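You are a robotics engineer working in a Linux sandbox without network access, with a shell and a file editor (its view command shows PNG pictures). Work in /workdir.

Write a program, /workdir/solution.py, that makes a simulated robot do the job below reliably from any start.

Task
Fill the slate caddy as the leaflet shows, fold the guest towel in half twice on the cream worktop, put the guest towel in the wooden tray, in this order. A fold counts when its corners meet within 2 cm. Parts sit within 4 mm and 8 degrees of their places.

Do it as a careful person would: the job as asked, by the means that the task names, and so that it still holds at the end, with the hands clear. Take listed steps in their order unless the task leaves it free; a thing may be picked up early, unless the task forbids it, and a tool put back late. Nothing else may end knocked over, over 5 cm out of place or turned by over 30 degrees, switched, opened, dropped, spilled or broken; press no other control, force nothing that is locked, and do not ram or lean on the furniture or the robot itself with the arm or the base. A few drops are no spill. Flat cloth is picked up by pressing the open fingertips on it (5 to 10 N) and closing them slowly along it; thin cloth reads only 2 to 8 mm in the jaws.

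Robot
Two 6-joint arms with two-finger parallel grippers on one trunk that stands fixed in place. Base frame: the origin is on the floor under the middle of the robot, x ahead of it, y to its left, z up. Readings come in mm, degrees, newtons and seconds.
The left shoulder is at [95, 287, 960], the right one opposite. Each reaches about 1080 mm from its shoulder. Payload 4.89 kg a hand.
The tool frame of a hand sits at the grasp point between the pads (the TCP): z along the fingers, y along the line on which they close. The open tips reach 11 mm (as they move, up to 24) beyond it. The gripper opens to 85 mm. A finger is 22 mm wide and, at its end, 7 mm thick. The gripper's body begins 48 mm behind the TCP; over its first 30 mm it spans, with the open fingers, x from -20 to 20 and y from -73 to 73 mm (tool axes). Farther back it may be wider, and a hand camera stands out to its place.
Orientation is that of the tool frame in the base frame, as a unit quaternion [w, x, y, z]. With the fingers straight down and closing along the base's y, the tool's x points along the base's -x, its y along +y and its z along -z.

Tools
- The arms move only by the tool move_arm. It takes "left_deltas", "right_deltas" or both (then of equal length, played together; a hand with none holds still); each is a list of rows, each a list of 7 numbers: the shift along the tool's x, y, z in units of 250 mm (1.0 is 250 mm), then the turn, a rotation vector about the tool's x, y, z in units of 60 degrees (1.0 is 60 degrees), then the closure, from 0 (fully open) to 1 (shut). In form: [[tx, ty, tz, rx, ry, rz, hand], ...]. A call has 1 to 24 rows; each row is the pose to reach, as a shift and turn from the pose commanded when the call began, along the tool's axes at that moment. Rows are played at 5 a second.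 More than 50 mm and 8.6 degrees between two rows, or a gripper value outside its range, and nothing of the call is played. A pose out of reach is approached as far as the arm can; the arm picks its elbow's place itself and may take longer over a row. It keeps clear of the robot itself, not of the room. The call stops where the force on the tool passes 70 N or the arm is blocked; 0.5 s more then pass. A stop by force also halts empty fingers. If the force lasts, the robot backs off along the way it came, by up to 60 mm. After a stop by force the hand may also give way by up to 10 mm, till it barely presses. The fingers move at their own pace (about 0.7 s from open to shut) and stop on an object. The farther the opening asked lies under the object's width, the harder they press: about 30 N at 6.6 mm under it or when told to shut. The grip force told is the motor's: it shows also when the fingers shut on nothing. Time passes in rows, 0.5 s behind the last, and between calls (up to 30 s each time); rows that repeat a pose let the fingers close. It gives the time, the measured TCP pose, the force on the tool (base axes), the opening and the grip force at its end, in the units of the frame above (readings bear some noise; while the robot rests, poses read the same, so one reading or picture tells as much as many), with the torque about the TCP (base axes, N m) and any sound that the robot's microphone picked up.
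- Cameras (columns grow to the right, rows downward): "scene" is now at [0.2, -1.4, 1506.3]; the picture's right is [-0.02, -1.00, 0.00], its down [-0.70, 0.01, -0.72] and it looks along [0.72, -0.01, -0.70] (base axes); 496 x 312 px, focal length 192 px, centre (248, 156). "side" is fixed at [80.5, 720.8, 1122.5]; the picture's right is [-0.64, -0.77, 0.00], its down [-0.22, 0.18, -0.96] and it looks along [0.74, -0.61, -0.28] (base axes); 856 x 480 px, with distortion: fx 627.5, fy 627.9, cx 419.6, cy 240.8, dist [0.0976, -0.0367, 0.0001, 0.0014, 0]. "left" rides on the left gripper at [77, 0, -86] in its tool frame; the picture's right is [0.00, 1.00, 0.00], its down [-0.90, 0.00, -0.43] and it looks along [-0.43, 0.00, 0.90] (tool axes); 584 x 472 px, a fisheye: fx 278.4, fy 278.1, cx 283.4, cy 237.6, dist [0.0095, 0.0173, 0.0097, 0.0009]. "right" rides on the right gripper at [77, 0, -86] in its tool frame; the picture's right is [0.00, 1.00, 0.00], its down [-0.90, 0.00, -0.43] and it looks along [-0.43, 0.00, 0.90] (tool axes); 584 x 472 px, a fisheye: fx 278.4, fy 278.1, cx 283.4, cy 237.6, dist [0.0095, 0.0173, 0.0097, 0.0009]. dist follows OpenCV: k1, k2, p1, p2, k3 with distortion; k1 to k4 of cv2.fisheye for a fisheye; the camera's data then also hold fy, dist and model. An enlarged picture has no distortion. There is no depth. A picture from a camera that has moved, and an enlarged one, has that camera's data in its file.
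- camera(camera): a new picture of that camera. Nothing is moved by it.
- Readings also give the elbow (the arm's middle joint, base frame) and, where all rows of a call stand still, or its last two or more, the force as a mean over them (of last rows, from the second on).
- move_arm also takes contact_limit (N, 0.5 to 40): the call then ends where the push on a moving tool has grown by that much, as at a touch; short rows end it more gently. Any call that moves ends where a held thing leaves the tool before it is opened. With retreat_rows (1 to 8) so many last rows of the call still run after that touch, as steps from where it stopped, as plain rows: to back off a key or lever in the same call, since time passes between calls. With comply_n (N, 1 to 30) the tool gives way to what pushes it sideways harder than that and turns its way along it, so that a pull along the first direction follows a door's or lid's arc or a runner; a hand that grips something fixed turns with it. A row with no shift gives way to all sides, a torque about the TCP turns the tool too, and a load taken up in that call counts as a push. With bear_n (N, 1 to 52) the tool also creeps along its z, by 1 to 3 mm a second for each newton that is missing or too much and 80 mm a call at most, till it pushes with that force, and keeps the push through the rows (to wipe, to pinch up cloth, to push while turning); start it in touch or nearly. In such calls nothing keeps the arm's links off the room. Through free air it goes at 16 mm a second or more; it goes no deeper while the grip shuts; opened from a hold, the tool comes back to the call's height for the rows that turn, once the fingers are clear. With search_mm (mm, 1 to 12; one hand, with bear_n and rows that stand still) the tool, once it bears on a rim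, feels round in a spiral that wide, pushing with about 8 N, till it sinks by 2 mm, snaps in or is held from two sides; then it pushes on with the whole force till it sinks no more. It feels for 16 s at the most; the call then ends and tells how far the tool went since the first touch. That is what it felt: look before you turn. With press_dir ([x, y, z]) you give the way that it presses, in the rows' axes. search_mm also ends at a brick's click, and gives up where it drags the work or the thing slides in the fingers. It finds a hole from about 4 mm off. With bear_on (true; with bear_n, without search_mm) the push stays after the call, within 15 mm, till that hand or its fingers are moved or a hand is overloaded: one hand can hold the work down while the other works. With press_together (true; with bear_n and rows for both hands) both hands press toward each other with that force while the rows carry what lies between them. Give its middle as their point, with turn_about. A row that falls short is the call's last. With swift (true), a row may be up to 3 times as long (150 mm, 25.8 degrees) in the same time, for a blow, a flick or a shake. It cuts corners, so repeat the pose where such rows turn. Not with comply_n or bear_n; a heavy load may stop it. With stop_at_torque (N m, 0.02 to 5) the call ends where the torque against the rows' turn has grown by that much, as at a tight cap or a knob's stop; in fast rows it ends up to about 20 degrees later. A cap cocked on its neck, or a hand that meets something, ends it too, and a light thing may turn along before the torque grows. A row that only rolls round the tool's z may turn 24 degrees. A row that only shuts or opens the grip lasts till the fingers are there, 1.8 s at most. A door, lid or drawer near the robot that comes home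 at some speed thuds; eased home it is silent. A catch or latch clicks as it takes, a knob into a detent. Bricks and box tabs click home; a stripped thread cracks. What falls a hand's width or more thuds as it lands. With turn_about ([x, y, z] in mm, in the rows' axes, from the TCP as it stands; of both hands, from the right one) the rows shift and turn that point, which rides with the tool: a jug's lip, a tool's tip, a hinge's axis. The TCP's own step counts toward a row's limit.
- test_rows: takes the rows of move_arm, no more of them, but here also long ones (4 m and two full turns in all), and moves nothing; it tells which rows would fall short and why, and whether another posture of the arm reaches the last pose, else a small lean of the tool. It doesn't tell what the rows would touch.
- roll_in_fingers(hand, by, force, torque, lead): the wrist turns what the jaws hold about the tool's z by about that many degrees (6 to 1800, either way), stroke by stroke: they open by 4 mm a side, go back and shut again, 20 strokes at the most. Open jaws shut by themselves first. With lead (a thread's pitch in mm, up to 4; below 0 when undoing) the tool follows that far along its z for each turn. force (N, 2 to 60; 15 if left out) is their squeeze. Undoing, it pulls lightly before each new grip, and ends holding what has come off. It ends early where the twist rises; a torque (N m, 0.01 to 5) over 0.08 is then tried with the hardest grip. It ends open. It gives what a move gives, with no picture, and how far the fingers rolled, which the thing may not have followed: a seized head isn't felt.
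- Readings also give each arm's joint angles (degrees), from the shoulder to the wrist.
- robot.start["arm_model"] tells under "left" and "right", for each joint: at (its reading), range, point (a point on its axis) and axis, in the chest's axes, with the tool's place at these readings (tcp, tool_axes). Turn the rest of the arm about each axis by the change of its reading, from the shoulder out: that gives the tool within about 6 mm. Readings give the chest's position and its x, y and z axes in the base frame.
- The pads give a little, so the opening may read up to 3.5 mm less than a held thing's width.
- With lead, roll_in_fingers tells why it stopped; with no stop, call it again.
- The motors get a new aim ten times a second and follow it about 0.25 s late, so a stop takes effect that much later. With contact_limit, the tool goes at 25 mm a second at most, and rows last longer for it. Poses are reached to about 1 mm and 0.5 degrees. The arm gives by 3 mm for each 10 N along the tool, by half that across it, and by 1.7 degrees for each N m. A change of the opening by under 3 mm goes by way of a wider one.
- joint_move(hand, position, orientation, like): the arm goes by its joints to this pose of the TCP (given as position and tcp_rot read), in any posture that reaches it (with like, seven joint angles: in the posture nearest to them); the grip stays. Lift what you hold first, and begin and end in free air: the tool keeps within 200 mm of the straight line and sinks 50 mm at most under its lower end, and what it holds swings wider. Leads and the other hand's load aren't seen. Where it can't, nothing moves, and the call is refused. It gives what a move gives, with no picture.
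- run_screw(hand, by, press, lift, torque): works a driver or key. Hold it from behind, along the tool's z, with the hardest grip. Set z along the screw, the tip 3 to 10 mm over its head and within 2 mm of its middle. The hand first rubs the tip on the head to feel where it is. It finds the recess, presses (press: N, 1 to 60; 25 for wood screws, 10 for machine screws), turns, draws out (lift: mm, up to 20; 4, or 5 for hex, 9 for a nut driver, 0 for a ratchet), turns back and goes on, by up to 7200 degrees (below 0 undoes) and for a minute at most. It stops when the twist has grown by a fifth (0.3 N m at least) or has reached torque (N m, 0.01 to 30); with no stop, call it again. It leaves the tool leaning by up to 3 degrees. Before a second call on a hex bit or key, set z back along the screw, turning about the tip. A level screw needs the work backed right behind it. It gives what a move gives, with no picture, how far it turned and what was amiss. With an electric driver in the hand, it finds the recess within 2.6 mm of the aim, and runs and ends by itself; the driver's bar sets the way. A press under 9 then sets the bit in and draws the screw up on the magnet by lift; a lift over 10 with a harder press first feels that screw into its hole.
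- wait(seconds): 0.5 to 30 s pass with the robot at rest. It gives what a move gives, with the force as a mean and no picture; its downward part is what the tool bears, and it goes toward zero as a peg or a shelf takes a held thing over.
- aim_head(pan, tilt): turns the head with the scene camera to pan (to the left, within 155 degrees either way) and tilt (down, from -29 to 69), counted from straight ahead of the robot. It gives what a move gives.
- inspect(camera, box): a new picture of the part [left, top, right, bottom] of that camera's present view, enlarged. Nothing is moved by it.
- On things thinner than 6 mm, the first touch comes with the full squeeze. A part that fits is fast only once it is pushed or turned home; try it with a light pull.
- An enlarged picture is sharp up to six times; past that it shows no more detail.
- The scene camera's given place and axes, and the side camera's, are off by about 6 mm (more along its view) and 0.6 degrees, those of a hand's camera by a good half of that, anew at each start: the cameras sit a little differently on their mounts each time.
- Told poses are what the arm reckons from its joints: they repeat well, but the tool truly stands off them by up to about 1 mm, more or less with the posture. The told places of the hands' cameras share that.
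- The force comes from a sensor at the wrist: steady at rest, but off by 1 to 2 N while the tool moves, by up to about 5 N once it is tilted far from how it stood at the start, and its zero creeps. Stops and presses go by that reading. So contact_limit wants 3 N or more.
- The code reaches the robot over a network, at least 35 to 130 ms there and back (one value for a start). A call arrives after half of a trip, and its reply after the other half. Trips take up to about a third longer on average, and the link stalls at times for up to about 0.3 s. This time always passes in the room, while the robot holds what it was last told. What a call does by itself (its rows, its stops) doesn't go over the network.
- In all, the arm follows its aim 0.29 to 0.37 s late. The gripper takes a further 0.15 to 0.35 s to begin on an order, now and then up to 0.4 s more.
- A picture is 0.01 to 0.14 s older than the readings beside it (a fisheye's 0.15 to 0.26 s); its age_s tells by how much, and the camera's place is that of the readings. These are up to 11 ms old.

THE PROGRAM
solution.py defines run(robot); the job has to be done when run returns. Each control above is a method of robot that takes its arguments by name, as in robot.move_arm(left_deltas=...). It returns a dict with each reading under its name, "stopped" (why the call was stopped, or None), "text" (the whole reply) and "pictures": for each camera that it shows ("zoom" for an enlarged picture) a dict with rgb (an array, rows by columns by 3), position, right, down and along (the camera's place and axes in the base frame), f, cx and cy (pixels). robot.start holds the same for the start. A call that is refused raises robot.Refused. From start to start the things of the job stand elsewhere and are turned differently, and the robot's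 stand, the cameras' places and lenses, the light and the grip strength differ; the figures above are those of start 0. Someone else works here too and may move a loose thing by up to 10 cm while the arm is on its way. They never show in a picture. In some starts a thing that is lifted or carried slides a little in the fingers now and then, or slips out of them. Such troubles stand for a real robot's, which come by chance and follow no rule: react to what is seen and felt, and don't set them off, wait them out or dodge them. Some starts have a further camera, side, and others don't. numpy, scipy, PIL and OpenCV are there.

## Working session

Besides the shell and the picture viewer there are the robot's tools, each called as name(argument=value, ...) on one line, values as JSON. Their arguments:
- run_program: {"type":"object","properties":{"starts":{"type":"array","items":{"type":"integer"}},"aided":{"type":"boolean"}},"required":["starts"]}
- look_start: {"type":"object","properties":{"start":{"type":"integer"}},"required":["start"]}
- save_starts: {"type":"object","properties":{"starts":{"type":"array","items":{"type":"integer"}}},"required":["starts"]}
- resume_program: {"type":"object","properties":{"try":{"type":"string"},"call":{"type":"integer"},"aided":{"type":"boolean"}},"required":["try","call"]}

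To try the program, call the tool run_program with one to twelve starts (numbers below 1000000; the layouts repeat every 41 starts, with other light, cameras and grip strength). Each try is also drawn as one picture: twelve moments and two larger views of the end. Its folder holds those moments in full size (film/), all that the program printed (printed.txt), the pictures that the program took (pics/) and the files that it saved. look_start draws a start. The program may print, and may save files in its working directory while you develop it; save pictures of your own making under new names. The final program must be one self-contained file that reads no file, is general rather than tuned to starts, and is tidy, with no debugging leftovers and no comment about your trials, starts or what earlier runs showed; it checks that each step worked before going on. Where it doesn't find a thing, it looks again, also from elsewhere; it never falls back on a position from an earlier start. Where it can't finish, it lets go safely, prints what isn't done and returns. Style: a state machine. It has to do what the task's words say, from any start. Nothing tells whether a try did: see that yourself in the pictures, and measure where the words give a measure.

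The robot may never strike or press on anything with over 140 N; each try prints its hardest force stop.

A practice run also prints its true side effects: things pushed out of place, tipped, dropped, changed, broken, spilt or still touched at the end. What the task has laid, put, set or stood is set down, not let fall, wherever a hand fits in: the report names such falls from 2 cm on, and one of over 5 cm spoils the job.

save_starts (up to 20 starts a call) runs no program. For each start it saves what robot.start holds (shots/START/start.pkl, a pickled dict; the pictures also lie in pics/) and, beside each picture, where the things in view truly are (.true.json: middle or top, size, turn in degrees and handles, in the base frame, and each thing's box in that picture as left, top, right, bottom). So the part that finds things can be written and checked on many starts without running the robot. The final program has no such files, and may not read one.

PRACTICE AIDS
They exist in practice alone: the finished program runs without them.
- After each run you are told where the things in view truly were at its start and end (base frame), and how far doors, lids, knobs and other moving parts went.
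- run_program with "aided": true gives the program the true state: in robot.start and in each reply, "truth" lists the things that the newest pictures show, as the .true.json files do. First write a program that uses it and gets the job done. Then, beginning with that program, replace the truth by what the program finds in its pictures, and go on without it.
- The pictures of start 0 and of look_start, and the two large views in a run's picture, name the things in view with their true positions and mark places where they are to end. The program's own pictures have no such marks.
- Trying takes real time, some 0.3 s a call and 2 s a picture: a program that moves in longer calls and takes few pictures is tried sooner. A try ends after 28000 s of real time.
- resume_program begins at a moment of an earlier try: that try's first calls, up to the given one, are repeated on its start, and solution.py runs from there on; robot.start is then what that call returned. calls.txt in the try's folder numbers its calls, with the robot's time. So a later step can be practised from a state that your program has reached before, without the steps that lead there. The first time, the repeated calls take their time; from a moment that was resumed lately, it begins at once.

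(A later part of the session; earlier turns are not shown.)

```bash
cd /workdir/dev; cat i_fold.py i_job.py; cat seek.sh
```

```text
# ----------------------------------------------------------------------------
# States: folding the towel and putting it in the tray
# ----------------------------------------------------------------------------

HALF_LENGTH, HALF_WIDTH = 200.0, 140.0
OVERHANG = 23.0


class Sheet:
    """The folded towel as the head sees it: the four straight edges of its outline, and where they meet."""

    def __init__(self, view, height):
        low, high = (lying_outline(view, TABLE_Z + z).flat for z in (2, height))
        away = heading(wrap(cv2.minAreaRect(low.astype(np.float32))[2], 90))
        edges = {}
        for name, out in (("near", -away), ("far", away), ("left", across(away)), ("right", -across(away))):
            flat = high if name == "far" else low
            depth, along = flat @ out, flat @ across(out)
            points = flat[(depth > depth.mean()) & (np.abs(along - (along.max() + along.min()) / 2) < 0.36 * np.ptp(along))]
            edges[name] = straight_line(points)
        self.corners = {hand: crossing(edges["near"], edges[hand]) for hand in HANDS}
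        self.far_corners = {hand: crossing(edges["far"], edges[hand]) for hand in HANDS}
        self.near = np.mean(list(self.corners.values()), axis=0)
        self.along = unit(self.corners["left"] - self.corners["right"])
        self.away = -across(self.along)
        self.widths = np.array([dist(*corners.values()) for corners in (self.corners, self.far_corners)])
        self.lengths = np.array([dist(self.corners[hand], self.far_corners[hand]) for hand in HANDS])
        self.roughness = max(scatter for _, _, scatter in edges.values())

    @property
    def skew(self):
        return bearing(self.away)


class Folding(Spreading):
    """The towel is folded with its corners over the worktop's front edge, where level fingers can clamp them."""

    hems = sheet = None

    def see_towel(self):
        """Finds the lying towel, wherever it is, and returns a closer view of it."""
        view = self.eyes.zoom(lying_outline(self.overlook(), TABLE_Z).points.mean(axis=0), 480)
        S.keep('sheet%d'%self.folds,view); S.tw('sheet') #dev
        return view

    def examine_towel(self):
        """Goes on from as far as the towel has been folded."""
        return self.check_fold if self.folds else self.pick_towel

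    def fold_anew(self):
        self.folds = 0
        return self.pull_towel_out

    def sweep(self, *places, **options):
        """Moves both hands with the towel between them; a place holds an x and y for each hand, and a height."""
        self.move({hand: [self.spread_pose(hand, at(xy[hand], z)) for xy, z in places] for hand in HANDS}, **options)
        if not self.has_cloth(*HANDS):
            raise Trouble("the towel slipped from the fingers")

    def abreast(self, x):
        return {hand: (self.front + x, self.arms.aim[hand].p[1]) for hand in HANDS}

    def lay_towel(self):
        """Draws the towel's lower half out on the worktop and finds its two corners."""
        self.sweep((self.abreast(10), SPREAD_Z), step=12, hold=5)
        self.sweep(*[(self.abreast(x), z) for x, z in ((20, 1160), (100, 1135), (160, 1100), (265, 985))], step=22, hold=3)
        view = self.eyes.zoom(np.array([self.front + 60, self.fold_y, TABLE_Z]), 480)
        S.keep('laid',view); S.tw('laid') #dev
        outline = lying_outline(view, TABLE_Z + 2)
        corners = {hand: outline.corner_near(self.abreast(35)[hand], 60) for hand in HANDS}
        note('hems',[c and (c.p,c.angle) for c in corners.values()]) #dev
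        if None in corners.values() or abs(dist(*(corner.p for corner in corners.values())) - TOWEL_WIDTH) > 14:
            return self.stretch_towel
        self.hems = {hand: corner.p[:2] for hand, corner in corners.items()}
        return self.fold_lengthwise

    def fold_lengthwise(self):
        """Brings the held corners back onto the lying ones. Let go, a corner falls over by what the fingers held."""
        shift = np.mean([self.hems[hand][1] - self.arms.aim[hand].p[1] for hand in HANDS]) - self.off_centre
        ends = {hand: np.array([self.hems[hand][0] + 30, self.arms.aim[hand].p[1] + shift]) for hand in HANDS}
        self.sweep(*[({hand: end + (x, 0) for hand, end in ends.items()}, z)
                     for x, z in ((195, 960), (105, 890), (35, 820), (0, 783))], step=22, hold=2)
        S.snap(); S.tw('held down') #dev
        self.set_gap(40, *HANDS)
        self.move({hand: self.arms.aim[hand].moved([-20, 0, 45]) for hand in HANDS}, step=15)
        self.folds = 1
        return self.check_fold

    def is_neat(self, sheet):
        """Whether the outline is that of the towel folded so many times; corners that are apart make it larger or askew."""
        width = TOWEL_WIDTH + 5 if self.folds == 1 else HALF_WIDTH
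        return (max(abs(sheet.widths - width)) < 18 and -25 < min(sheet.lengths) - HALF_LENGTH
                and max(sheet.lengths) - HALF_LENGTH < 18 and sheet.roughness < 5)

    def misplacement(self, sheet):
        """How far the towel's near left corner is from its place before the worktop's edge."""
        return np.array([self.front - OVERHANG, self.fold_y + TOWEL_WIDTH / 2]) - sheet.corners["left"]

    def check_fold(self):
        self.sheet = sheet = Sheet(self.see_towel(), 15 * self.folds)
        note('sheet',list(sheet.corners.values()),list(sheet.far_corners.values()),'w',sheet.widths,'l',sheet.lengths,'skew',sheet.skew,'rough',sheet.roughness) #dev
        if not self.is_neat(sheet):
            return self.fold_anew
        x, y = self.misplacement(sheet)
        if self.folds == 1 and -3 < x < 10 and abs(y) < 20 and abs(sheet.skew) < 1.5:
            return self.fold_across
        if self.folds == 2 and -6 < x < 16 and abs(y) < 40 and abs(sheet.skew) < 10:
            return self.stow_towel
        return self.slide_towel

    def slide_towel(self):
        """Presses open fingers on the folded towel and slides it square to the worktop's edge, its corners over it."""
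        sheet = self.sheet
        spot = sheet.near + 100 * sheet.away
        hand = min(HANDS, key=lambda hand: dist(spot, ARM_BASE[hand][:2]))
        pose = within_reach(hand, Pose(at(spot, 795), sheet.skew))
        self.travel({hand: pose})
        self.arms.move({hand: pose.lifted(TABLE_Z + 5)}, contact_limit=5)
        shift = sheet.corners["left"] + self.misplacement(sheet) + (100, -sheet.widths[0] / 2) - spot
        now = self.arms.aim[hand]
        goal = now.moved(at(shift + 4 * unit(shift), 0)).but(yaw=0)
        self.move({hand: goal}, step=12, rows=3, hold=1, bear_n=6, press_dir=(now.R.T @ -UP).tolist())
        S.st('slid') #dev
        self.move({hand: self.arms.aim[hand].moved(UP * 40)}, step=20)
        return self.check_fold

    def fold_ways(self, near, far, corner, edge):
        """The arcs on which the two hands take the right edge over onto the left one, which runs from this corner."""
        sheet = self.sheet
        starts = (np.array([self.front - 28, sheet.corners["right"][1] + 14]),
                  sheet.corners["right"] + 183 * sheet.away + 33 * sheet.along)
        ends = (starts[0] + corner - sheet.corners["right"] + (4, -22), corner + 168 * edge - 66 * across(edge))
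        ways = {near: [], far: []}
        for angle in (0, 20, 45, 70, 90, 110, 135, 160, 180):
            (cos, sin), share = heading(angle), angle / 180
            clamp, pinch = (start + (end - start) * (1 - cos) / 2 for start, end in zip(starts, ends))
            ways[near].append(Pose(at(clamp, TABLE_Z + 3 + 100 * sin + 23 * share), angle - 90, (86, 0), 0))
            ways[far].append(within_reach(far, Pose(at(pinch, TABLE_Z + 35 + 80 * sin + 16 * share), 0, (0, 3), 0)))
        return ways

    def fold_across(self):
        """One hand clamps the two right corners, the other pinches the first fold's end, and both turn the half over."""
        arms, corner, edge = self.arms, self.sheet.corners["left"], self.sheet.away
        near, far = max((HANDS, HANDS[::-1]), key=lambda hands: min(
            clearance(*poses) for poses in zip(*map(self.fold_ways(*hands, corner, edge).get, HANDS))))
        ways = self.fold_ways(near, far, corner, edge)
        note('near',near,[clearance(*poses) for poses in zip(*map(ways.get, HANDS))]) #dev
        drift = at(18 * self.sheet.along, 0)
        pinch = ways[far][0].but(gap=44).moved(-drift)
        self.travel({far: pinch.lifted(790), near: READY[near].but(gap=44)})
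        if not self.clamp(near, ways[near][0].but(gap=44)):
            return self.check_fold
        self.pinch(far, pinch, 10, 5, drift)
        if not self.has_cloth(*HANDS):
            return self.put_towel_down
        self.move({hand: way[1:5] for hand, way in ways.items()}, step=20, hold=2)
        view = self.eyes.zoom(at(corner + (80, -80), TABLE_Z), 480)
        S.st('top'); S.keep('top',view); S.tw('top') #dev
        seen = lying_outline(view, TABLE_Z + 2).corner_near(corner, 30, 150)
        note('lying corner',corner,seen and (seen.p,seen.edges,seen.lengths)) #dev
        if seen:
            ways = self.fold_ways(near, far, seen.p[:2], max(seen.edges, key=lambda edge: edge[0])[:2])
        self.move({hand: way[5:] for hand, way in ways.items()}, step=20, hold=2)
        S.st('down'); S.keep('down',self.eyes.zoom(np.array([self.front + 80, self.fold_y, TABLE_Z]), 480)); S.tw('down') #dev
        self.folds = 2
        self.set_gap(36, far)
        self.move({far: [arms.aim[far].moved(shift) for shift in ((0, 12, 15), (0, 22, 60), (0, 22, 140))]}, step=25)
        self.park(far)
        self.move({near: arms.aim[near].moved(UP * 6).but(gap=22)}, rows=2)
        return self.check_fold

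    def clamp(self, hand, pose):
        """Brings level fingers from the front round the corners that overhang. Returns whether they hold them all."""
        before = within_reach(hand, pose.backed(45))
        self.move({hand: [within_reach(hand, before.lifted(880)), before]})
        if self.arms.move({hand: pose}, contact_limit=8):
            note('clamp touched') #dev
            self.move({hand: self.arms.aim[hand].backed(3)})
        self.set_gap(0, hand)
        S.st('clamp') #dev
        if self.arms.width(hand) > 3.2 * self.folds:
            return True
        self.set_gap(pose.gap, hand)
        return False

    def over_tray(self, x, y, z):
        """The right hand's pose so far along and across the tray, with the towel that it holds in line with the tray."""
        angle = wrap(bearing(self.tray.R[:, 0]), 180)
        p = self.tray.p[:2] + x * heading(angle) + y * across(heading(angle))
        return within_reach("right", Pose(at(p, z), 90 + angle, 78 * heading(angle), 0), spare=0.0)

    def stow_towel(self):
        """Clamps the four corners and lifts the towel with level fingers, so that its layers do not shift."""
        pose = Pose([self.front - 28, self.sheet.corners["left"][1] - 20, TABLE_Z + 10], 90, (86, 0), 60)
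        self.travel({"right": READY["right"].but(gap=pose.gap)})
        if not self.clamp("right", pose):
            return self.check_fold
        pose = pose.but(lean=(78, 0), gap=0)
        self.move({"right": [pose.moved(shift) for shift in ((5, 0, 40), (45, 0, 120), (130, 0, 190), (170, 0, 235))]},
                  step=20)
        return self.carry_towel

    def carry_towel(self):
        """Takes the towel over the tray, and makes sure that the tray is still there."""
        start = self.arms.aim["right"]
        track([self.eyes.zoom(self.tray.p, 700)], self.tray, self.things())
        self.move({"right": self.over_tray(100, 5, 985)}, step=25, hold=4)
        view, before = self.eyes.zoom(self.tray.p, 700), self.tray.p
        trust = track([view], self.tray, self.things())
        note('tray',trust,dist(before,self.tray.p),S.err(self.tray),self.arms.width('right')); S.keep('over',view) #dev
        if not self.has_cloth("right"):
            return self.put_towel_down
        if dist(before, self.tray.p) > 10:
            self.move({"right": start}, step=25)
            return self.carry_towel
        return self.lay_in_tray

    def lay_in_tray(self):
        """Lays the towel down from its far end on, which hangs right under the held corners."""
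        way = ((85, 5, 945), (45, 18, 910), (-40, 40, 850), (-90, 48, 810), (-103, 50, 793))
        self.move({"right": [self.over_tray(*place) for place in way]}, step=15, hold=2)
        S.st('in'); S.keep('in',self.eyes.zoom(self.tray.p, 480)); S.tw('in') #dev
        self.set_gap(28, "right")
        return self.check_tray

    def check_tray(self):
        """Checks that the towel has kept its folded size and that the tray's rim shows all round it."""
        view = self.see_towel()
        outline = lying_outline(view, TABLE_Z + 20)
        width, length = sorted(cv2.minAreaRect(outline.flat.astype(np.float32))[1])
        wood = patches(grown(view.coloured("tray"), -1), join=20) or [np.zeros((1, 2))]
        rim = cv2.convexHull(wood[0].astype(np.float32))
        inside = np.mean([cv2.pointPolygonTest(rim, pixel, True) > -6 for pixel in view.project(outline.points).tolist()])
        note('in tray',width,length,inside) #dev
        self.stowed = inside > 0.85 and abs(width - HALF_WIDTH) < 28 and -20 < length - HALF_LENGTH < 50
        return self.check_caddy if self.stowed else self.fold_anew

    def put_towel_down(self):
        """Frees the hands: a towel that hangs is laid out, and one that lies is let go."""
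        if any(self.has_cloth(hand) and self.arms.aim[hand].p[2] > 880 for hand in HANDS):
            return self.drop_towel
        self.set_gap(44, *HANDS)
        self.park()
        return self.examine_towel


# ----------------------------------------------------------------------------
# The state machine
# ----------------------------------------------------------------------------

MOST_VISITS = {"survey": 4, "take_stock": 15, "pick_towel": 10, "pull_towel_out": 8, "seek_flap": 24, "lay_towel": 9,
               "check_fold": 20, "carry_towel": 8, "check_caddy": 6, "recover": 12}


class Job(Folding):
    """Each state is a method that does one step, checks it and returns the next state."""

    def run(self):
        state, visits = self.survey, Counter()
        state = S.first(self, state) #dev
        while state:
            name = state.__name__
            if S.enter(self, name): return #dev
            visits[name] += 1
            if visits[name] > MOST_VISITS.get(name, 30):
                self.give_up()
                return
            try:
                state = state()
            except Exception as trouble:
                note('EXC',traceback.format_exc()[-500:]) #dev
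                print(f"{name}: {trouble}")
                state = self.recover

    def recover(self):
        for hand in HANDS:
            self.arms.resync(hand)
        if not self.surveyed:
            return self.survey
        return self.recover_part if self.part else self.put_towel_down

    def give_up(self):
        """Puts down what is held, takes the hands away and tells what is not done."""
        try:
            if self.part and self.grip and self.arms.aim[FILLER].gap == 0 and self.holding():
                self.stand_part()
            elif self.surveyed and self.put_towel_down() == self.drop_towel:
                self.drop_towel()
            self.park()
        except Exception as trouble:
            print(f"The hands could not be cleared: {trouble}")
        undone = [f"the {part.name} is not in the caddy" for part in self.parts if part not in self.seated]
        undone += ["the towel is not folded twice"] * (self.folds < 2) + ["the towel is not in the tray"] * (not self.stowed)
        print("Not done: " + ("; ".join(undone) or "the last check of the caddy") + ".")


def run(robot):
    Job(robot).run()
#!/bin/bash
# seek.sh logfile...: compact trace of the spreading
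for f in "$@"; do echo "== $f"; awk '/STATE lay_towel/{exit} {print}' $f | grep -E "\] tip |TAKE|stretched|STOP|look yaw|  flap|SHORT|STATE (drop|recover|pull)|widths" | sed -E 's/ +/ /g; s/look yaw//; s/holds //; s/^\[[0-9]+ /[/' | awk '{k=$2; if (k ~ /^-?[0-9]+\/[0-9]+$/) { b=($0~/B\(/?"*":"") ($0~/x\(/?"x":""); if (k==last) {printf "%s", (b==""?".":b); next}; last=k; printf " |%s %s %s %s%s", k,(h!=$3?$3:""),$5,$6,b; h=$3; next}; if (k=="flap") {printf " {%s dir%.0f db%.0f d%.0f}", $1,$(NF-6),$(NF-8),$(NF-10); last=""; next}; print ""; print substr($0,1,110); last=""; h=""}' | grep -v '^$'; done
```

```bash
cd /workdir; dev/seek.sh runs/034_start{2,14,26,28,21,7,18}/log.txt | cut -c1-700
```

```text
== runs/034_start2/log.txt
[236s] tip [779.6 -132.1 750.0] 67.6 [[775.4 -129.0 750.0] 83.8] nearest true 1.03
 |14/10 c2@18 r74 az-109***x* {[262s] dir81 db0 d224} |-92/105 c2@16 r68 az127**x*x* {[277s] dir104 db66 d282} {[277s] dir-40 db0 d233}
[284s] TAKE way -40.0 w 3.10 corner in tool c1[10 0 4]
 |-100/10 c1@9 r103 az-70 |-100/42  r103 az-75***. |-100/74  r102 az-74*x*x**** {[314s] dir151 db0 d235} |-161/10  r87 az-101***** {[327s] dir119 db0 d243}
[336s] TAKE way 105.0 w 3.60 corner in tool c2[12 0 6]
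[344s] stretched 262 l [706, 54, 1190] F[0.1, -2.3, -0.5] w2.9 r [705, -206, 1190] F[0.6, 2.4, -0.6] w3.1
[346s] widths [276.0 271.4 271.9 269.4 269.3 270.8 273.2]
== runs/034_start14/log.txt
[201s] tip [728.8 -231.0 750.0] 64.9 [[725.1 -227.8 750.0] 83.8] nearest true 0.23
 |13/10 c2@17 r61 az-151 |13/42  r62 az-152****x {[231s] dir21 db64 d288} {[231s] dir45 db1 d226} |-57/105 c2@15 r64 az149***x*x {[244s] dir-100 db122 d320} {[244s] dir-20 db1 d232}
[252s] TAKE way -20.0 w 2.70 corner in tool c1[10 -1 3]
 |-100/10 c1@9 r101 az-66 |-100/42  r103 az-66**. |-100/74  r104 az-73**** {[281s] dir148 db2 d233} |-158/10 c1@10 r88 az-87*. |-158/42 c1@9 r88 az-87****x*** {[303s] dir-100 db75 d298} {[303s] dir129 db2 d239}
[310s] TAKE way 105.0 w 3.10 corner in tool c2[10 0 6]
[318s] stretched 262 l [655, -45, 1190] F[-0.2, -2.3, -1.3] w2.7 r [655, -306, 1189] F[-1.2, 1.8, 0.5] w3.1
[320s] widths [276.5 272.0 271.3 269.5 267.0 268.0 270.5]
== runs/034_start26/log.txt
[208s] tip [679.6 -247.9 750.0] 69.1 [[679.1 -246.5 750.0] 81.7] nearest true 1.51
 |6/10 c2@16 r96 az74****** {[232s] dir-113 db2 d235}
[239s] TAKE way -105.0 w 3.20 corner in tool c1[11 1 4]
 |-100/10 c1@13 r109 az-98*****x* {[259s] dir107 db2 d240}
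[267s] TAKE way 105.0 w 3.20 corner in tool c2[11 0 0]
[275s] stretched 259 l [656, -45, 1190] F[0.2, -1.6, -0.4] w3.2 r [656, -303, 1190] F[-0.3, 2.3, -0.4] w3.2
[277s] widths [272.9 270.0 268.1 267.1 266.4 266.8 269.9]
== runs/034_start28/log.txt
[197s] tip [731.3 -132.2 750.0] 62.5 [[725.3 -128.1 750.0] 84.9] nearest true 0.29
 |14/10 c2@16 r66 az-105**** {[219s] dir48 db3 d214} |-58/105 c2@17 r58 az103xx** {[233s] dir108 db71 d271} |-58/74 c2@16 r58 az103 |-58/42 c2@17 r58 az103 |-58/10  r58 az103**** {[245s] dir-45 db0 d229}
[251s] TAKE way -45.0 w 2.90 corner in tool c1[9 1 6]
 |-100/10 c1@10 r70 az71 |-100/42  r72 az66 |-100/74  r70 az60 |-100/105  r71 az55****. |-40/105 c1@11 r70 az122 |-40/74  r70 az123 |-40/42 c1@10 r70 az123**. |-40/10 c1@11 r70 az122**x** {[300s] dir-98 db0 d224} {[300s] dir143 db76 d289} |83/105 c1@10 r70 az-117***x* {[315s] dir23 db0 d226}
[323s] TAKE way 25.0 w 2.90 corner in tool c2[11 -1 1]
[334s] stretched 258 l [655, 55, 1190] F[0.0, -1.6, 0.0] w2.9 r [656, -203, 1190] F[-0.1, 1.4, 0.0] w2.9
[337s] widths [272.4 270.9 271.3 270.5 271.3 273.4 271.3]
== runs/034_start21/log.txt
[194s] tip [784.5 -158.4 750.0] 58.1 [[774.9 -153.8 750.0] 81.6] nearest true 2.25
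 |26/10 c2@13 r43 az164 |26/42  r41 az165 |26/74  r42 az164**** {[226s] dir-29 db0 d224}
[232s] TAKE way -30.0 w 2.80 corner in tool c1[9 0 3]
 |-100/10 c1@9 r106 az-67 |-100/42  r109 az-70**. |-100/74  r109 az-73**** {[258s] dir143 db4 d238} |-153/10  r93 az-86*. |-153/42 c1@8 r94 az-85***** {[275s] dir150 db0 d238} |82/105  r73 az-107x*. |82/74 c1@9 r72 az-111 |82/42 c1@8 r73 az-108**** {[296s] dir107 db2 d230}
[303s] TAKE way 105.0 w 4.00 corner in tool c2[12 0 5]
 |-68/10 c1@9 r78 az89******* {[325s] dir-37 db2 d227} |-6/105  r78 az-161****** {[341s] dir48 db0 d233}
[348s] TAKE way 50.0 w 2.80 corner in tool c2[9 0 0]
[353s] stretched 196 l [705, 45, 1190] F[-0.6, -5.6, 0.5] w2.8 r [702, -148, 1191] F[-0.6, 5.3, -0.8] w2.8
 |100/10 c2@1 r115 az109**** {[369s] dir-99 db0 d262}
[377s] TAKE way -100.0 w 3.20 corner in tool c1[11 0 6]
[386s] stretched 267 l [706, 56, 1190] F[-0.6, -2.8, -0.1] w3.2 r [705, -209, 1190] F[-0.4, 1.9, -0.7] w2.8
[388s] widths [278.4 274.4 271.1 270.2 268.4 271.4 273.9]
== runs/034_start7/log.txt
[190s] tip [815.9 -140.4 750.0] 57.4 [[804.4 -137.3 750.0] 84.2] nearest true 3.45
 |45/10 c2@17 r87 az122*. |45/42 c2@18 r86 az123 |45/74  r85 az123xx. |45/105 c2@17 r85 az123**. |105/105  r100 az-174**** {[234s] dir-8 db2 d237}
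[243s] TAKE way -10.0 w 2.80 corner in tool c1[11 0 3]
 |-100/10 c1@15 r102 az-162 |-100/42  r107 az-164 |-100/74  r108 az-175 |-100/105  r105 az169******** {[276s] dir21 db38 d230} |-40/105 c1@13 r100 az-118*xx. |-40/74  r102 az-128xx. |-40/42  r102 az-126 |-40/10  r103 az-127**. |20/10  r110 az-70 |20/42  r110 az-69xx** {[310s] dir154 db24 d237} |20/74  r109 az-68**. |20/105  r109 az-68 |80/105  r117 az-23 |80/74  r116 az-18xxx. |80/42  r115 az-14 |80/10  r115 az-15 |140/10  r118 az87****** {[348s] dir3 db0 d245}
[353s] TAKE way 5.00 w 2.80 corner in tool c2[5 1 19]
[362s] stretched 194 l [656, 90, 1190] F[-0.2, -2.4, -0.4] w2.8 r [654, -102, 1190] F[0.1, 4.1, -0.5] w2.5
 |100/10 c2@20 r99 az136 |100/42  r98 az138 |100/74  r99 az137**. |100/105  r99 az137**** {[389s] dir-53 db0 d280} |160/105 c2@21 r100 az177***** {[399s] dir-13 db0 d280} |160/74 c2@20 r100 az179**** {[406s] dir-20 db0 d280} |160/42  r100 az-179*x*** {[413s] dir-17 db2 d280} |160/10  r100 az-179 |10/10  r86 az103****** {[428s] dir-94 db0 d275} |10/42  r88 az98 |10/74  r88 az98 |10/105  r87 az97 |70/105  r99 az103 |70/74  r99 az103 |70/42  r99 az103 |70/10  r99 az103**** {[454s] dir-115 db0 d280} |130/10  r101 az153 |130/42  r101 az157 |130/74  r101 az156**** {[468s] dir-44 db1 d282} |130/105  r102 az157**** {[475s] dir-43 db0 d280} |-20/105  r85 az74 |-20/74  r86 az73 |-20/42  r86 az75**** {
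[545s] STATE drop_towel
[585s] tip [629.0 -19.4 750.0] 93.2 [[633.0 -20.1 750.0] 91.5] nearest true 1.50
 |-16/10 c0@17 r38 az144x. |-16/42  r37 az136 |-16/74  r37 az140 |-16/105  r37 az138*x*x*x*x {[616s] dir-67 db1 d246} {[616s] dir-64 db37 d245} {[616s] dir124 db42 d255} {[616s] dir129 db2 d263}
[622s] TAKE way -65.0 w 3.10 corner in tool c3[10 0 7]
 |-100/10 c3@11 r75 az-27 |-100/42  r77 az-34 |-100/74  r81 az-46**** {[645s] dir171 db4 d241} |-181/10  r68 az-95 |-181/42  r67 az-92**** {[661s] dir134 db1 d241}
[669s] TAKE way 105.0 w 2.80 corner in tool c0[11 0 8]
[677s] stretched 264 l [655, 103, 1190] F[-1.0, -1.9, -0.6] w2.8 r [655, -160, 1190] F[0.0, 2.5, -0.4] w2.8
[679s] widths [275.0 273.1 271.0 270.6 272.3 274.4 274.9]
== runs/034_start18/log.txt
[195s] tip [633.1 -250.0 750.0] 74.2 [[631.4 -247.0 750.0] 82.9] nearest true 1.13
 |-2/10 c2@15 r90 az71**** {[217s] dir-120 db0 d237}
[226s] TAKE way -105.0 w 2.90 corner in tool c1[9 0 2]
 |-100/10 c1@9 r108 az-69xx** {[243s] dir21 db26 d319} |-100/42  r109 az-73**** {[249s] dir139 db1 d239} |-149/10  r90 az-80 |-149/42  r93 az-83**** {[262s] dir136 db0 d242} |100/105 c1@8 r89 az179****** {[279s] dir48 db3 d240}
[286s] TAKE way 50.0 w 3.10 corner in tool c2[11 0 4]
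[294s] stretched 192 l [653, -60, 1191] F[-0.5, -3.8, 0.7] w2.9 r [653, -250, 1191] F[-0.4, 4.3, -1.2] w3.1
 |100/10 c2@3 r119 az153xxxx {[310s] dir-47 db7 d278}
[317s] TAKE way -45.0 w 4.40 corner in tool c1[-14 -19 55]
 |-50/10 c2@4 r31 az125 |-50/42  r32 az120xxxx {[334s] dir-139 db2 d266} |-50/74  r31 az125 |-50/105  r31 az125**. |10/105  r31 az179**. |10/74  r30 az-178**** {[357s] dir68 db5 d258} |-83/105  r32 az90 |-83/74  r32 az95x. |-83/42  r32 az93 |-83/10  r31 az94 |-23/10  r33 az152xxxx {[384s] dir-134 db1 d267} |-23/42  r32 az153 |-23/74  r32 az153**** {[393s] dir44 db1 d261} |-23/105  r32 az153*x*** {[400s] dir39 db5 d259} |-87/105  r34 az96 |-87/74 c2@5 r33 az96xx. |-87/42  r34 az94 |-87/10  r34 az94**. |-27/10  r34 az151x. |-27/42  r35 az152 |-27/74  r35 az153 |-27/105  r34 az151**** {[438s] dir41 db2 d260} |-92/105  r36 az95 |-92/74 c2@3 r36 az89 |-92/42  r36 az87 |-92/10  r36 az89*x*x. |-32/
[478s] STATE drop_towel
[516s] tip [631.2 -239.4 750.0] 93.6 [[634.5 -242.4 750.0] 92.5] nearest true 2.57
 |20/10 c0@22 r89 az32 |20/42  r89 az28 |20/74  r89 az30 |20/105  r89 az30 |79/105 c0@21 r90 az87xx. |79/74  r90 az87xxxx {[557s] dir-39 db1 d291} |79/42  r91 az87**** {[564s] dir-149 db2 d259} |138/10 c0@19 r94 az140x. |138/42  r94 az140 |138/74  r93 az140 |138/105  r94 az140**. |-11/105 c0@18 r82 az10*x. |-11/74  r79 az-5 |-11/42  r78 az-1 |-11/10  r78 az-1
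[602s] STATE drop_towel
[637s] tip [618.9 -216.2 750.0] 100.4 [[622.0 -216.7 750.0] 100.6] nearest true 3.04
 |-17/10 c2@13 r47 az-108 |-17/42  r47 az-110**** {[663s] dir-9 db2 d257}
[668s] TAKE way -10.0 w 2.90 corner in tool c1[9 0 7]
 |-100/10 c1@11 r57 az86**** {[687s] dir-64 db1 d242} |-11/105 c1@10 r55 az-156**** {[702s] dir50 db1 d241}
[708s] TAKE way 50.0 w 2.90 corner in tool c2[9 0 10]
[716s] stretched 257 l [654, -45, 1189] F[-1.0, -2.2, -0.2] w2.9 r [655, -301, 1190] F[0.0, 3.9, 0.1] w2.3
[718s] widths [228.1 210.1 198.9 183.2 165.1 143.6 113.7]
 |100/10 c2@12 r83 az178*x*x***x*x {[737s] dir34 db52 d271} {[737s] dir72 db4 d251} |3/105  r82 az95*x*x*x*x* {[753s] dir125 db51 d273} {[753s] dir-24 db2 d255}
[762s] TAKE way -25.0 w 3.10 corner in tool c1[9 0 4]
[770s] stretched 265 l [654, -45, 1190] F[-0.1, -1.9, -0.2] w3.1 r [654, -309, 1189] F[0.2, 2.8, -0.1] w2.3
[772s] widths [271.3 273.7 273.6 270.7 269.7 264.0 260.7]
```

```bash
cd /workdir; dev/seek.sh runs/034_start{20,24,27}/log.txt | cut -c1-600
```

```text
== runs/034_start20/log.txt
[72s] STOP stopped in row 9 (left hand): the held thing left the tool; the commanded pose is now the measured 
[72s] STATE recover
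[72s] STATE recover_part
[203s] tip [781.9 -240.5 750.0] 45.0 [[764.7 -233.1 750.0] 86.8] nearest true 6.14
 |46/10 c2@18 r62 az-78**** {[225s] dir100 db1 d221} |-79/105 c2@20 r56 az134*x*x*x*x {[240s] dir-174 db2 d320} {[240s] dir104 db65 d286} {[240s] dir-101 db122 d313} {[240s] dir-48 db1 d221}
[246s] TAKE way -50.0 w 3.90 corner in tool c1[11 -1 5]
 |71/10 c2@16 r66 az-46 |71/42  r67 az-44 |71/74 c2@15 r67 az-44 |71/105 c2@16 r67 az-45*. |131/105 c2@15 r66 az15**** {[275s] dir-157 db1 d225} |-97/105 c2@18 r54 az112x. |-97/74  r56 az113 |-97/42  r56 az112**. |-97/10 c2@17 r55 az113**** {[298s] dir-59 db0 d223}
[304s] TAKE way -60.0 w 4.40 corner in tool c1[9 -1 5]
[305s] STATE drop_towel
[342s] tip [695.0 -139.3 750.0] 102.0 [[697.4 -140.6 750.0] 98.2] nearest true 0.68
 |-10/10 c3@27 r49 az165 |-10/42  r49 az166xxxx {[370s] dir-0 db2 d295} |-10/74 c3@26 r49 az169 |-10/105  r49 az169 |50/105 c3@24 r49 az-129 |50/74  r50 az-124 |50/42  r49 az-123 |50/10  r49 az-123 |110/10 c3@21 r51 az-61 |110/42  r51 az-56x. |110/74  r51 az-50 |110/105  r51 az-53 |170/105  r53 az9x. |170/74  r53 az8 |170/42  r53 az8 |170/10  r53 az8
[422s] STATE drop_towel
[457s] tip [669.5 -244.6 750.0] 99.2 [[673.7 -249.8 750.0] 95.8] nearest true 0.72
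 |49/10 c1@23 r42 az91 |49/42  r42 az90xxxx {[486s] dir8 db8 d335} |49/74  r42 az91 |49/105  r42 az91 |109/105 c1@24 r40 az150 |109/74  r40 az150 |109/42  r40 az150 |109/10  r40 az150xxxx {[508s] dir4 db3 d325} |168/10 c1@23 r39 az-137 |168/42  r40 az-139 |168/74  r40 az-138 |168/105 c1@22 r40 az-139 |18/105 c1@18 r38 az79 |18/74 c1@19 r38 az80xxxx {[534s] dir-52 db2 d329} |18/42  r38 az80 |18/10  r39 az81
[544s] STATE drop_towel
[579s] tip [609.2 -261.1 750.0] 91.8 [[612.2 -266.1 750.0] 91.3] nearest true 1.21
 |29/10 c3@24 r44 az173xxxxxx {[610s] dir-45 db3 d303} |29/42  r37 az-157 |29/74  r37 az-153 |29/105 c3@23 r35 az-152 |88/105 c3@24 r40 az-89 |88/74  r40 az-90 |88/42  r41 az-95 |88/10  r40 az-93 |148/10  r42 az-51 |148/42  r43 az-48 |148/74  r42 az-47 |148/105  r43 az-48 |-1/105 c3@22 r49 az-179 |-1/74  r46 az172 |-1/42  r46 az172 |-1/10  r46 az173xx.
[665s] STATE drop_towel
[700s] tip [708.7 -268.6 750.0] 122.1 [[706.6 -268.1 750.0] 130.5] nearest true 120.6
 |44/10 c2@107 r58 az154 |44/42  r58 az154 |44/74  r58 az153 |44/105  r59 az153 |104/105 c2@106 r61 az-143 |104/74 c2@105 r61 az-144 |104/42  r61 az-144x. |104/10  r61 az-144 |164/10 c2@107 r62 az-87 |164/42 c2@106 r62 az-87 |164/74  r62 az-87 |164/105 c2@107 r62 az-88x. |14/105 c2@116 r47 az147 |14/74  r47 az147xx** {[771s] dir-52 db34 d146} |14/42  r47 az147xx. |14/10  r47 az147
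[783s] STATE drop_towel
== runs/034_start24/log.txt
[188s] tip [730.0 -231.2 750.0] 68.6 [[725.7 -228.3 750.0] 85.6] nearest true 0.79
 |14/10 c2@17 r15 az-141 |14/42  r16 az-133 |14/74  r17 az-135 |14/105  r16 az-138 |74/105  r24 az-102 |74/74  r24 az-109 |74/42  r26 az-110 |74/10  r25 az-108 |134/10  r28 az-72 |134/42  r29 az-74 |134/74  r29 az-72 |134/105  r29 az-74 |-16/105 c2@15 r33 az94 |-16/74 c2@16 r32 az94 |-16/42  r32 az96 |-16/10  r32 az96
[256s] STATE drop_towel
[289s] tip [655.2 -178.4 750.0] 91.9 [[659.2 -178.7 750.0] 90.6] nearest true 0.89
 |-24/10 c0@16 r27 az93x. |-24/42 c0@15 r26 az102xxxx {[314s] dir33 db11 d278} |-24/74 c0@16 r27 az99x. |-24/105  r27 az99 |35/105 c0@14 r35 az138**** {[330s] dir-72 db1 d253}
[335s] TAKE way -70.0 w 3.00 corner in tool c3[5 0 24]
 |-100/10 c3@24 r50 az52 |-100/42  r51 az43 |-100/74  r54 az39 |-100/105  r53 az45 |-40/105 c3@25 r50 az99 |-40/74  r52 az91 |-40/42  r55 az85 |-40/10  r56 az84**** {[372s] dir-41 db1 d250} |26/105 c3@24 r68 az-53 |26/74  r67 az-63 |26/42  r62 az-78x*x. |26/10  r57 az-90*. |87/10  r60 az-35 |87/42  r59 az-36 |87/74  r59 az-33**** {[408s] dir111 db1 d255}
[413s] TAKE way 105.0 w 0.00 corner in tool c0[2 -15 30]
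 |-63/10 c3@24 r57 az86**** {[429s] dir-37 db1 d252} |-2/105  r69 az-78 |-2/74  r70 az-85xx*xxxxx {[451s] dir-14 db9 d288} |-2/42  r61 az-106 |-2/10  r62 az-102**** {[460s] dir87 db3 d256}
[467s] TAKE way 85.0 w 3.30 corner in tool c0[13 0 0]
[472s] stretched 204 l [655, -49, 1191] F[0.1, -2.4, -0.7] w2.2 r [655, -252, 1189] F[-0.4, 2.7, -1.2] w3.3
 |100/10 c0@12 r61 az3 |100/42  r61 az4 |100/74  r62 az4 |100/105 c0@13 r62 az3 |160/105  r45 az-20 |160/74  r45 az-19 |160/42  r46 az-19 |160/10  r46 az-19 |10/10  r49 az-163 |10/42  r51 az-162x. |10/74  r50 az-163**** {[520s] dir-25 db0 d234}
[525s] TAKE way -25.0 w 3.00 corner in tool c3[14 0 7]
[531s] stretched 206 l [655, -47, 1189] F[-0.5, -4.5, -0.7] w3.0 r [655, -251, 1191] F[-0.2, 4.4, -0.4] w3.3
 |-100/10 c3@17 r81 az-49 |-100/42  r79 az-44 |-100/74  r77 az-37***** {[551s] dir172 db0 d242} |-181/10  r69 az-88**. |-181/42  r70 az-86***** {[570s] dir138 db1 d243} |65/105 c3@18 r66 az-138*. |65/74  r65 az-125x. |65/42  r65 az-115 |65/10  r67 az-107 |125/10 c3@19 r65 az-88**** {[598s] dir115 db2 d240}
[607s] TAKE way 105.0 w 3.70 corner in tool c0[12 0 2]
 |-24/10 c3@19 r59 az128****. |-24/42 c3@20 r59 az114*. |-24/74  r57 az173**. |-24/105  r57 az139 |36/105 c3@19 r61 az-138**. |36/74 c3@20 r61 az-131 |36/42  r62 az-131 |36/10  r66 az-111*x*xxx** {[658s] dir-144 db70 d278} |96/10 c3@19 r70 az-96**** {[667s] dir106 db0 d239}
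[675s] TAKE way 105.0 w 3.00 corner in tool c0[10 0 9]
[684s] stretched 209 l [655, -45, 1191] F[-0.1, -2.2, -1.0] w3.0 r [655, -252, 1190] F[-0.1, 2.5, -1.4] w3.0
 |100/10 c0@13 r66 az-31 |100/42  r66 az-31 |100/74  r67 az-28 |100/105  r67 az-30 |160/105 c0@12 r68 az22**** {[711s] dir166 db1 d257} |-31/105 c0@11 r67 az-169**** {[721s] dir-27 db0 d256}
[730s] TAKE way -25.0 w 3.70 corner in tool c3[10 1 4]
 |119/10 c0@12 r68 az-24 |119/42  r71 az-23 |119/74  r69 az-28 |119/105  r68 az-27 |179/105 c0@11 r67 az29****x {[756s] dir171 db2 d256} {[756s] dir-137 db68 d288} |-17/105 c0@12 r70 az-156****** {[768s] dir-25 db1 d255}
[776s] TAKE way -25.0 w 3.30 corner in tool c3[12 0 3]
[782s] stretched 205 l [656, -49, 1190] F[-0.4, -2.1, -1.1] w3.3 r [655, -252, 1189] F[0.3, 0.9, -0.6] w3.0
 |-100/10 c3@14 r85 az-56 |-100/42  r82 az-50 |-100/74  r83 az-54**x** {[801s] dir-71 db74 d296} {[801s] dir167 db1 d238} |-177/10 c3@13 r69 az-90*. |-177/42  r69 az-89**** {[817s] dir125 db1 d240}
== runs/034_start27/log.txt
[93s] STOP stopped in row 3 (left hand): it sank and bears again, or is held from two sides; the commanded pos
[152s] STATE recover_part
[154s] STOP stopped in row 1 (left hand): the held thing left the tool; the commanded pose is now the measured
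[215s] tip [793.8 -286.1 750.0] 43.0 [[791.1 -285.7 750.0] 77.7] nearest true 2.08
 |25/10 c2@21 r79 az70**. |25/42  r77 az71 |25/74  r78 az71 |25/105  r77 az71xxxx {[249s] dir-62 db2 d248}
[255s] TAKE way -60.0 w 0.00 corner in tool c1[-2 49 1]
 |175/10 c2@20 r82 az-147*x*. |175/42  r84 az-147**** {[276s] dir10 db1 d241}
[282s] TAKE way -0.00 w 2.80 corner in tool c1[13 0 0]
 |-100/10 c1@13 r65 az19 |-100/42  r63 az31 |-100/74  r65 az12 |-100/105  r63 az25**** {[308s] dir165 db0 d220} |-175/10 c1@14 r67 az-61**** {[322s] dir100 db1 d222}
[331s] TAKE way 100.0 w 2.80 corner in tool c2[11 1 3]
[336s] stretched 189 l [655, -64, 1191] F[0.0, -5.9, 0.1] w2.8 r [656, -250, 1190] F[0.3, 7.4, -0.3] w2.8
 |100/10 c2@5 r66 az18 |100/42  r66 az16 |100/74  r65 az17 |100/105  r65 az16**** {[359s] dir129 db0 d253} |-54/105 c2@6 r66 az-133 |-54/74  r67 az-132**** {[373s] dir-17 db2 d256}
[379s] TAKE way -15.0 w 2.40 corner in tool c1[10 -1 12]
[386s] stretched 206 l [657, -48, 1189] F[0.2, -2.0, -0.8] w2.4 r [655, -253, 1190] F[0.7, 2.9, 0.8] w2.8
 |-100/10 c1@14 r67 az79 |-100/42  r63 az77 |-100/74  r63 az82 |-100/105  r64 az85 |-40/105 c1@15 r63 az143 |-40/74  r62 az150 |-40/42  r63 az155**** {[421s] dir-72 db2 d244} |57/105  r64 az-104 |57/74  r65 az-102 |57/42  r65 az-103xx** {[440s] dir62 db8 d283} |57/10  r64 az-107 |116/10  r66 az-41***** {[453s] dir115 db4 d247}
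[461s] TAKE way 105.0 w 3.20 corner in tool c2[11 0 4]
[474s] stretched 262 l [656, -46, 1190] F[0.0, -2.1, 0.0] w2.4 r [656, -306, 1190] F[0.0, 3.3, 0.0] w2.8
[476s] widths [276.5 274.6 271.1 267.2 265.3 267.2 269.5]
```

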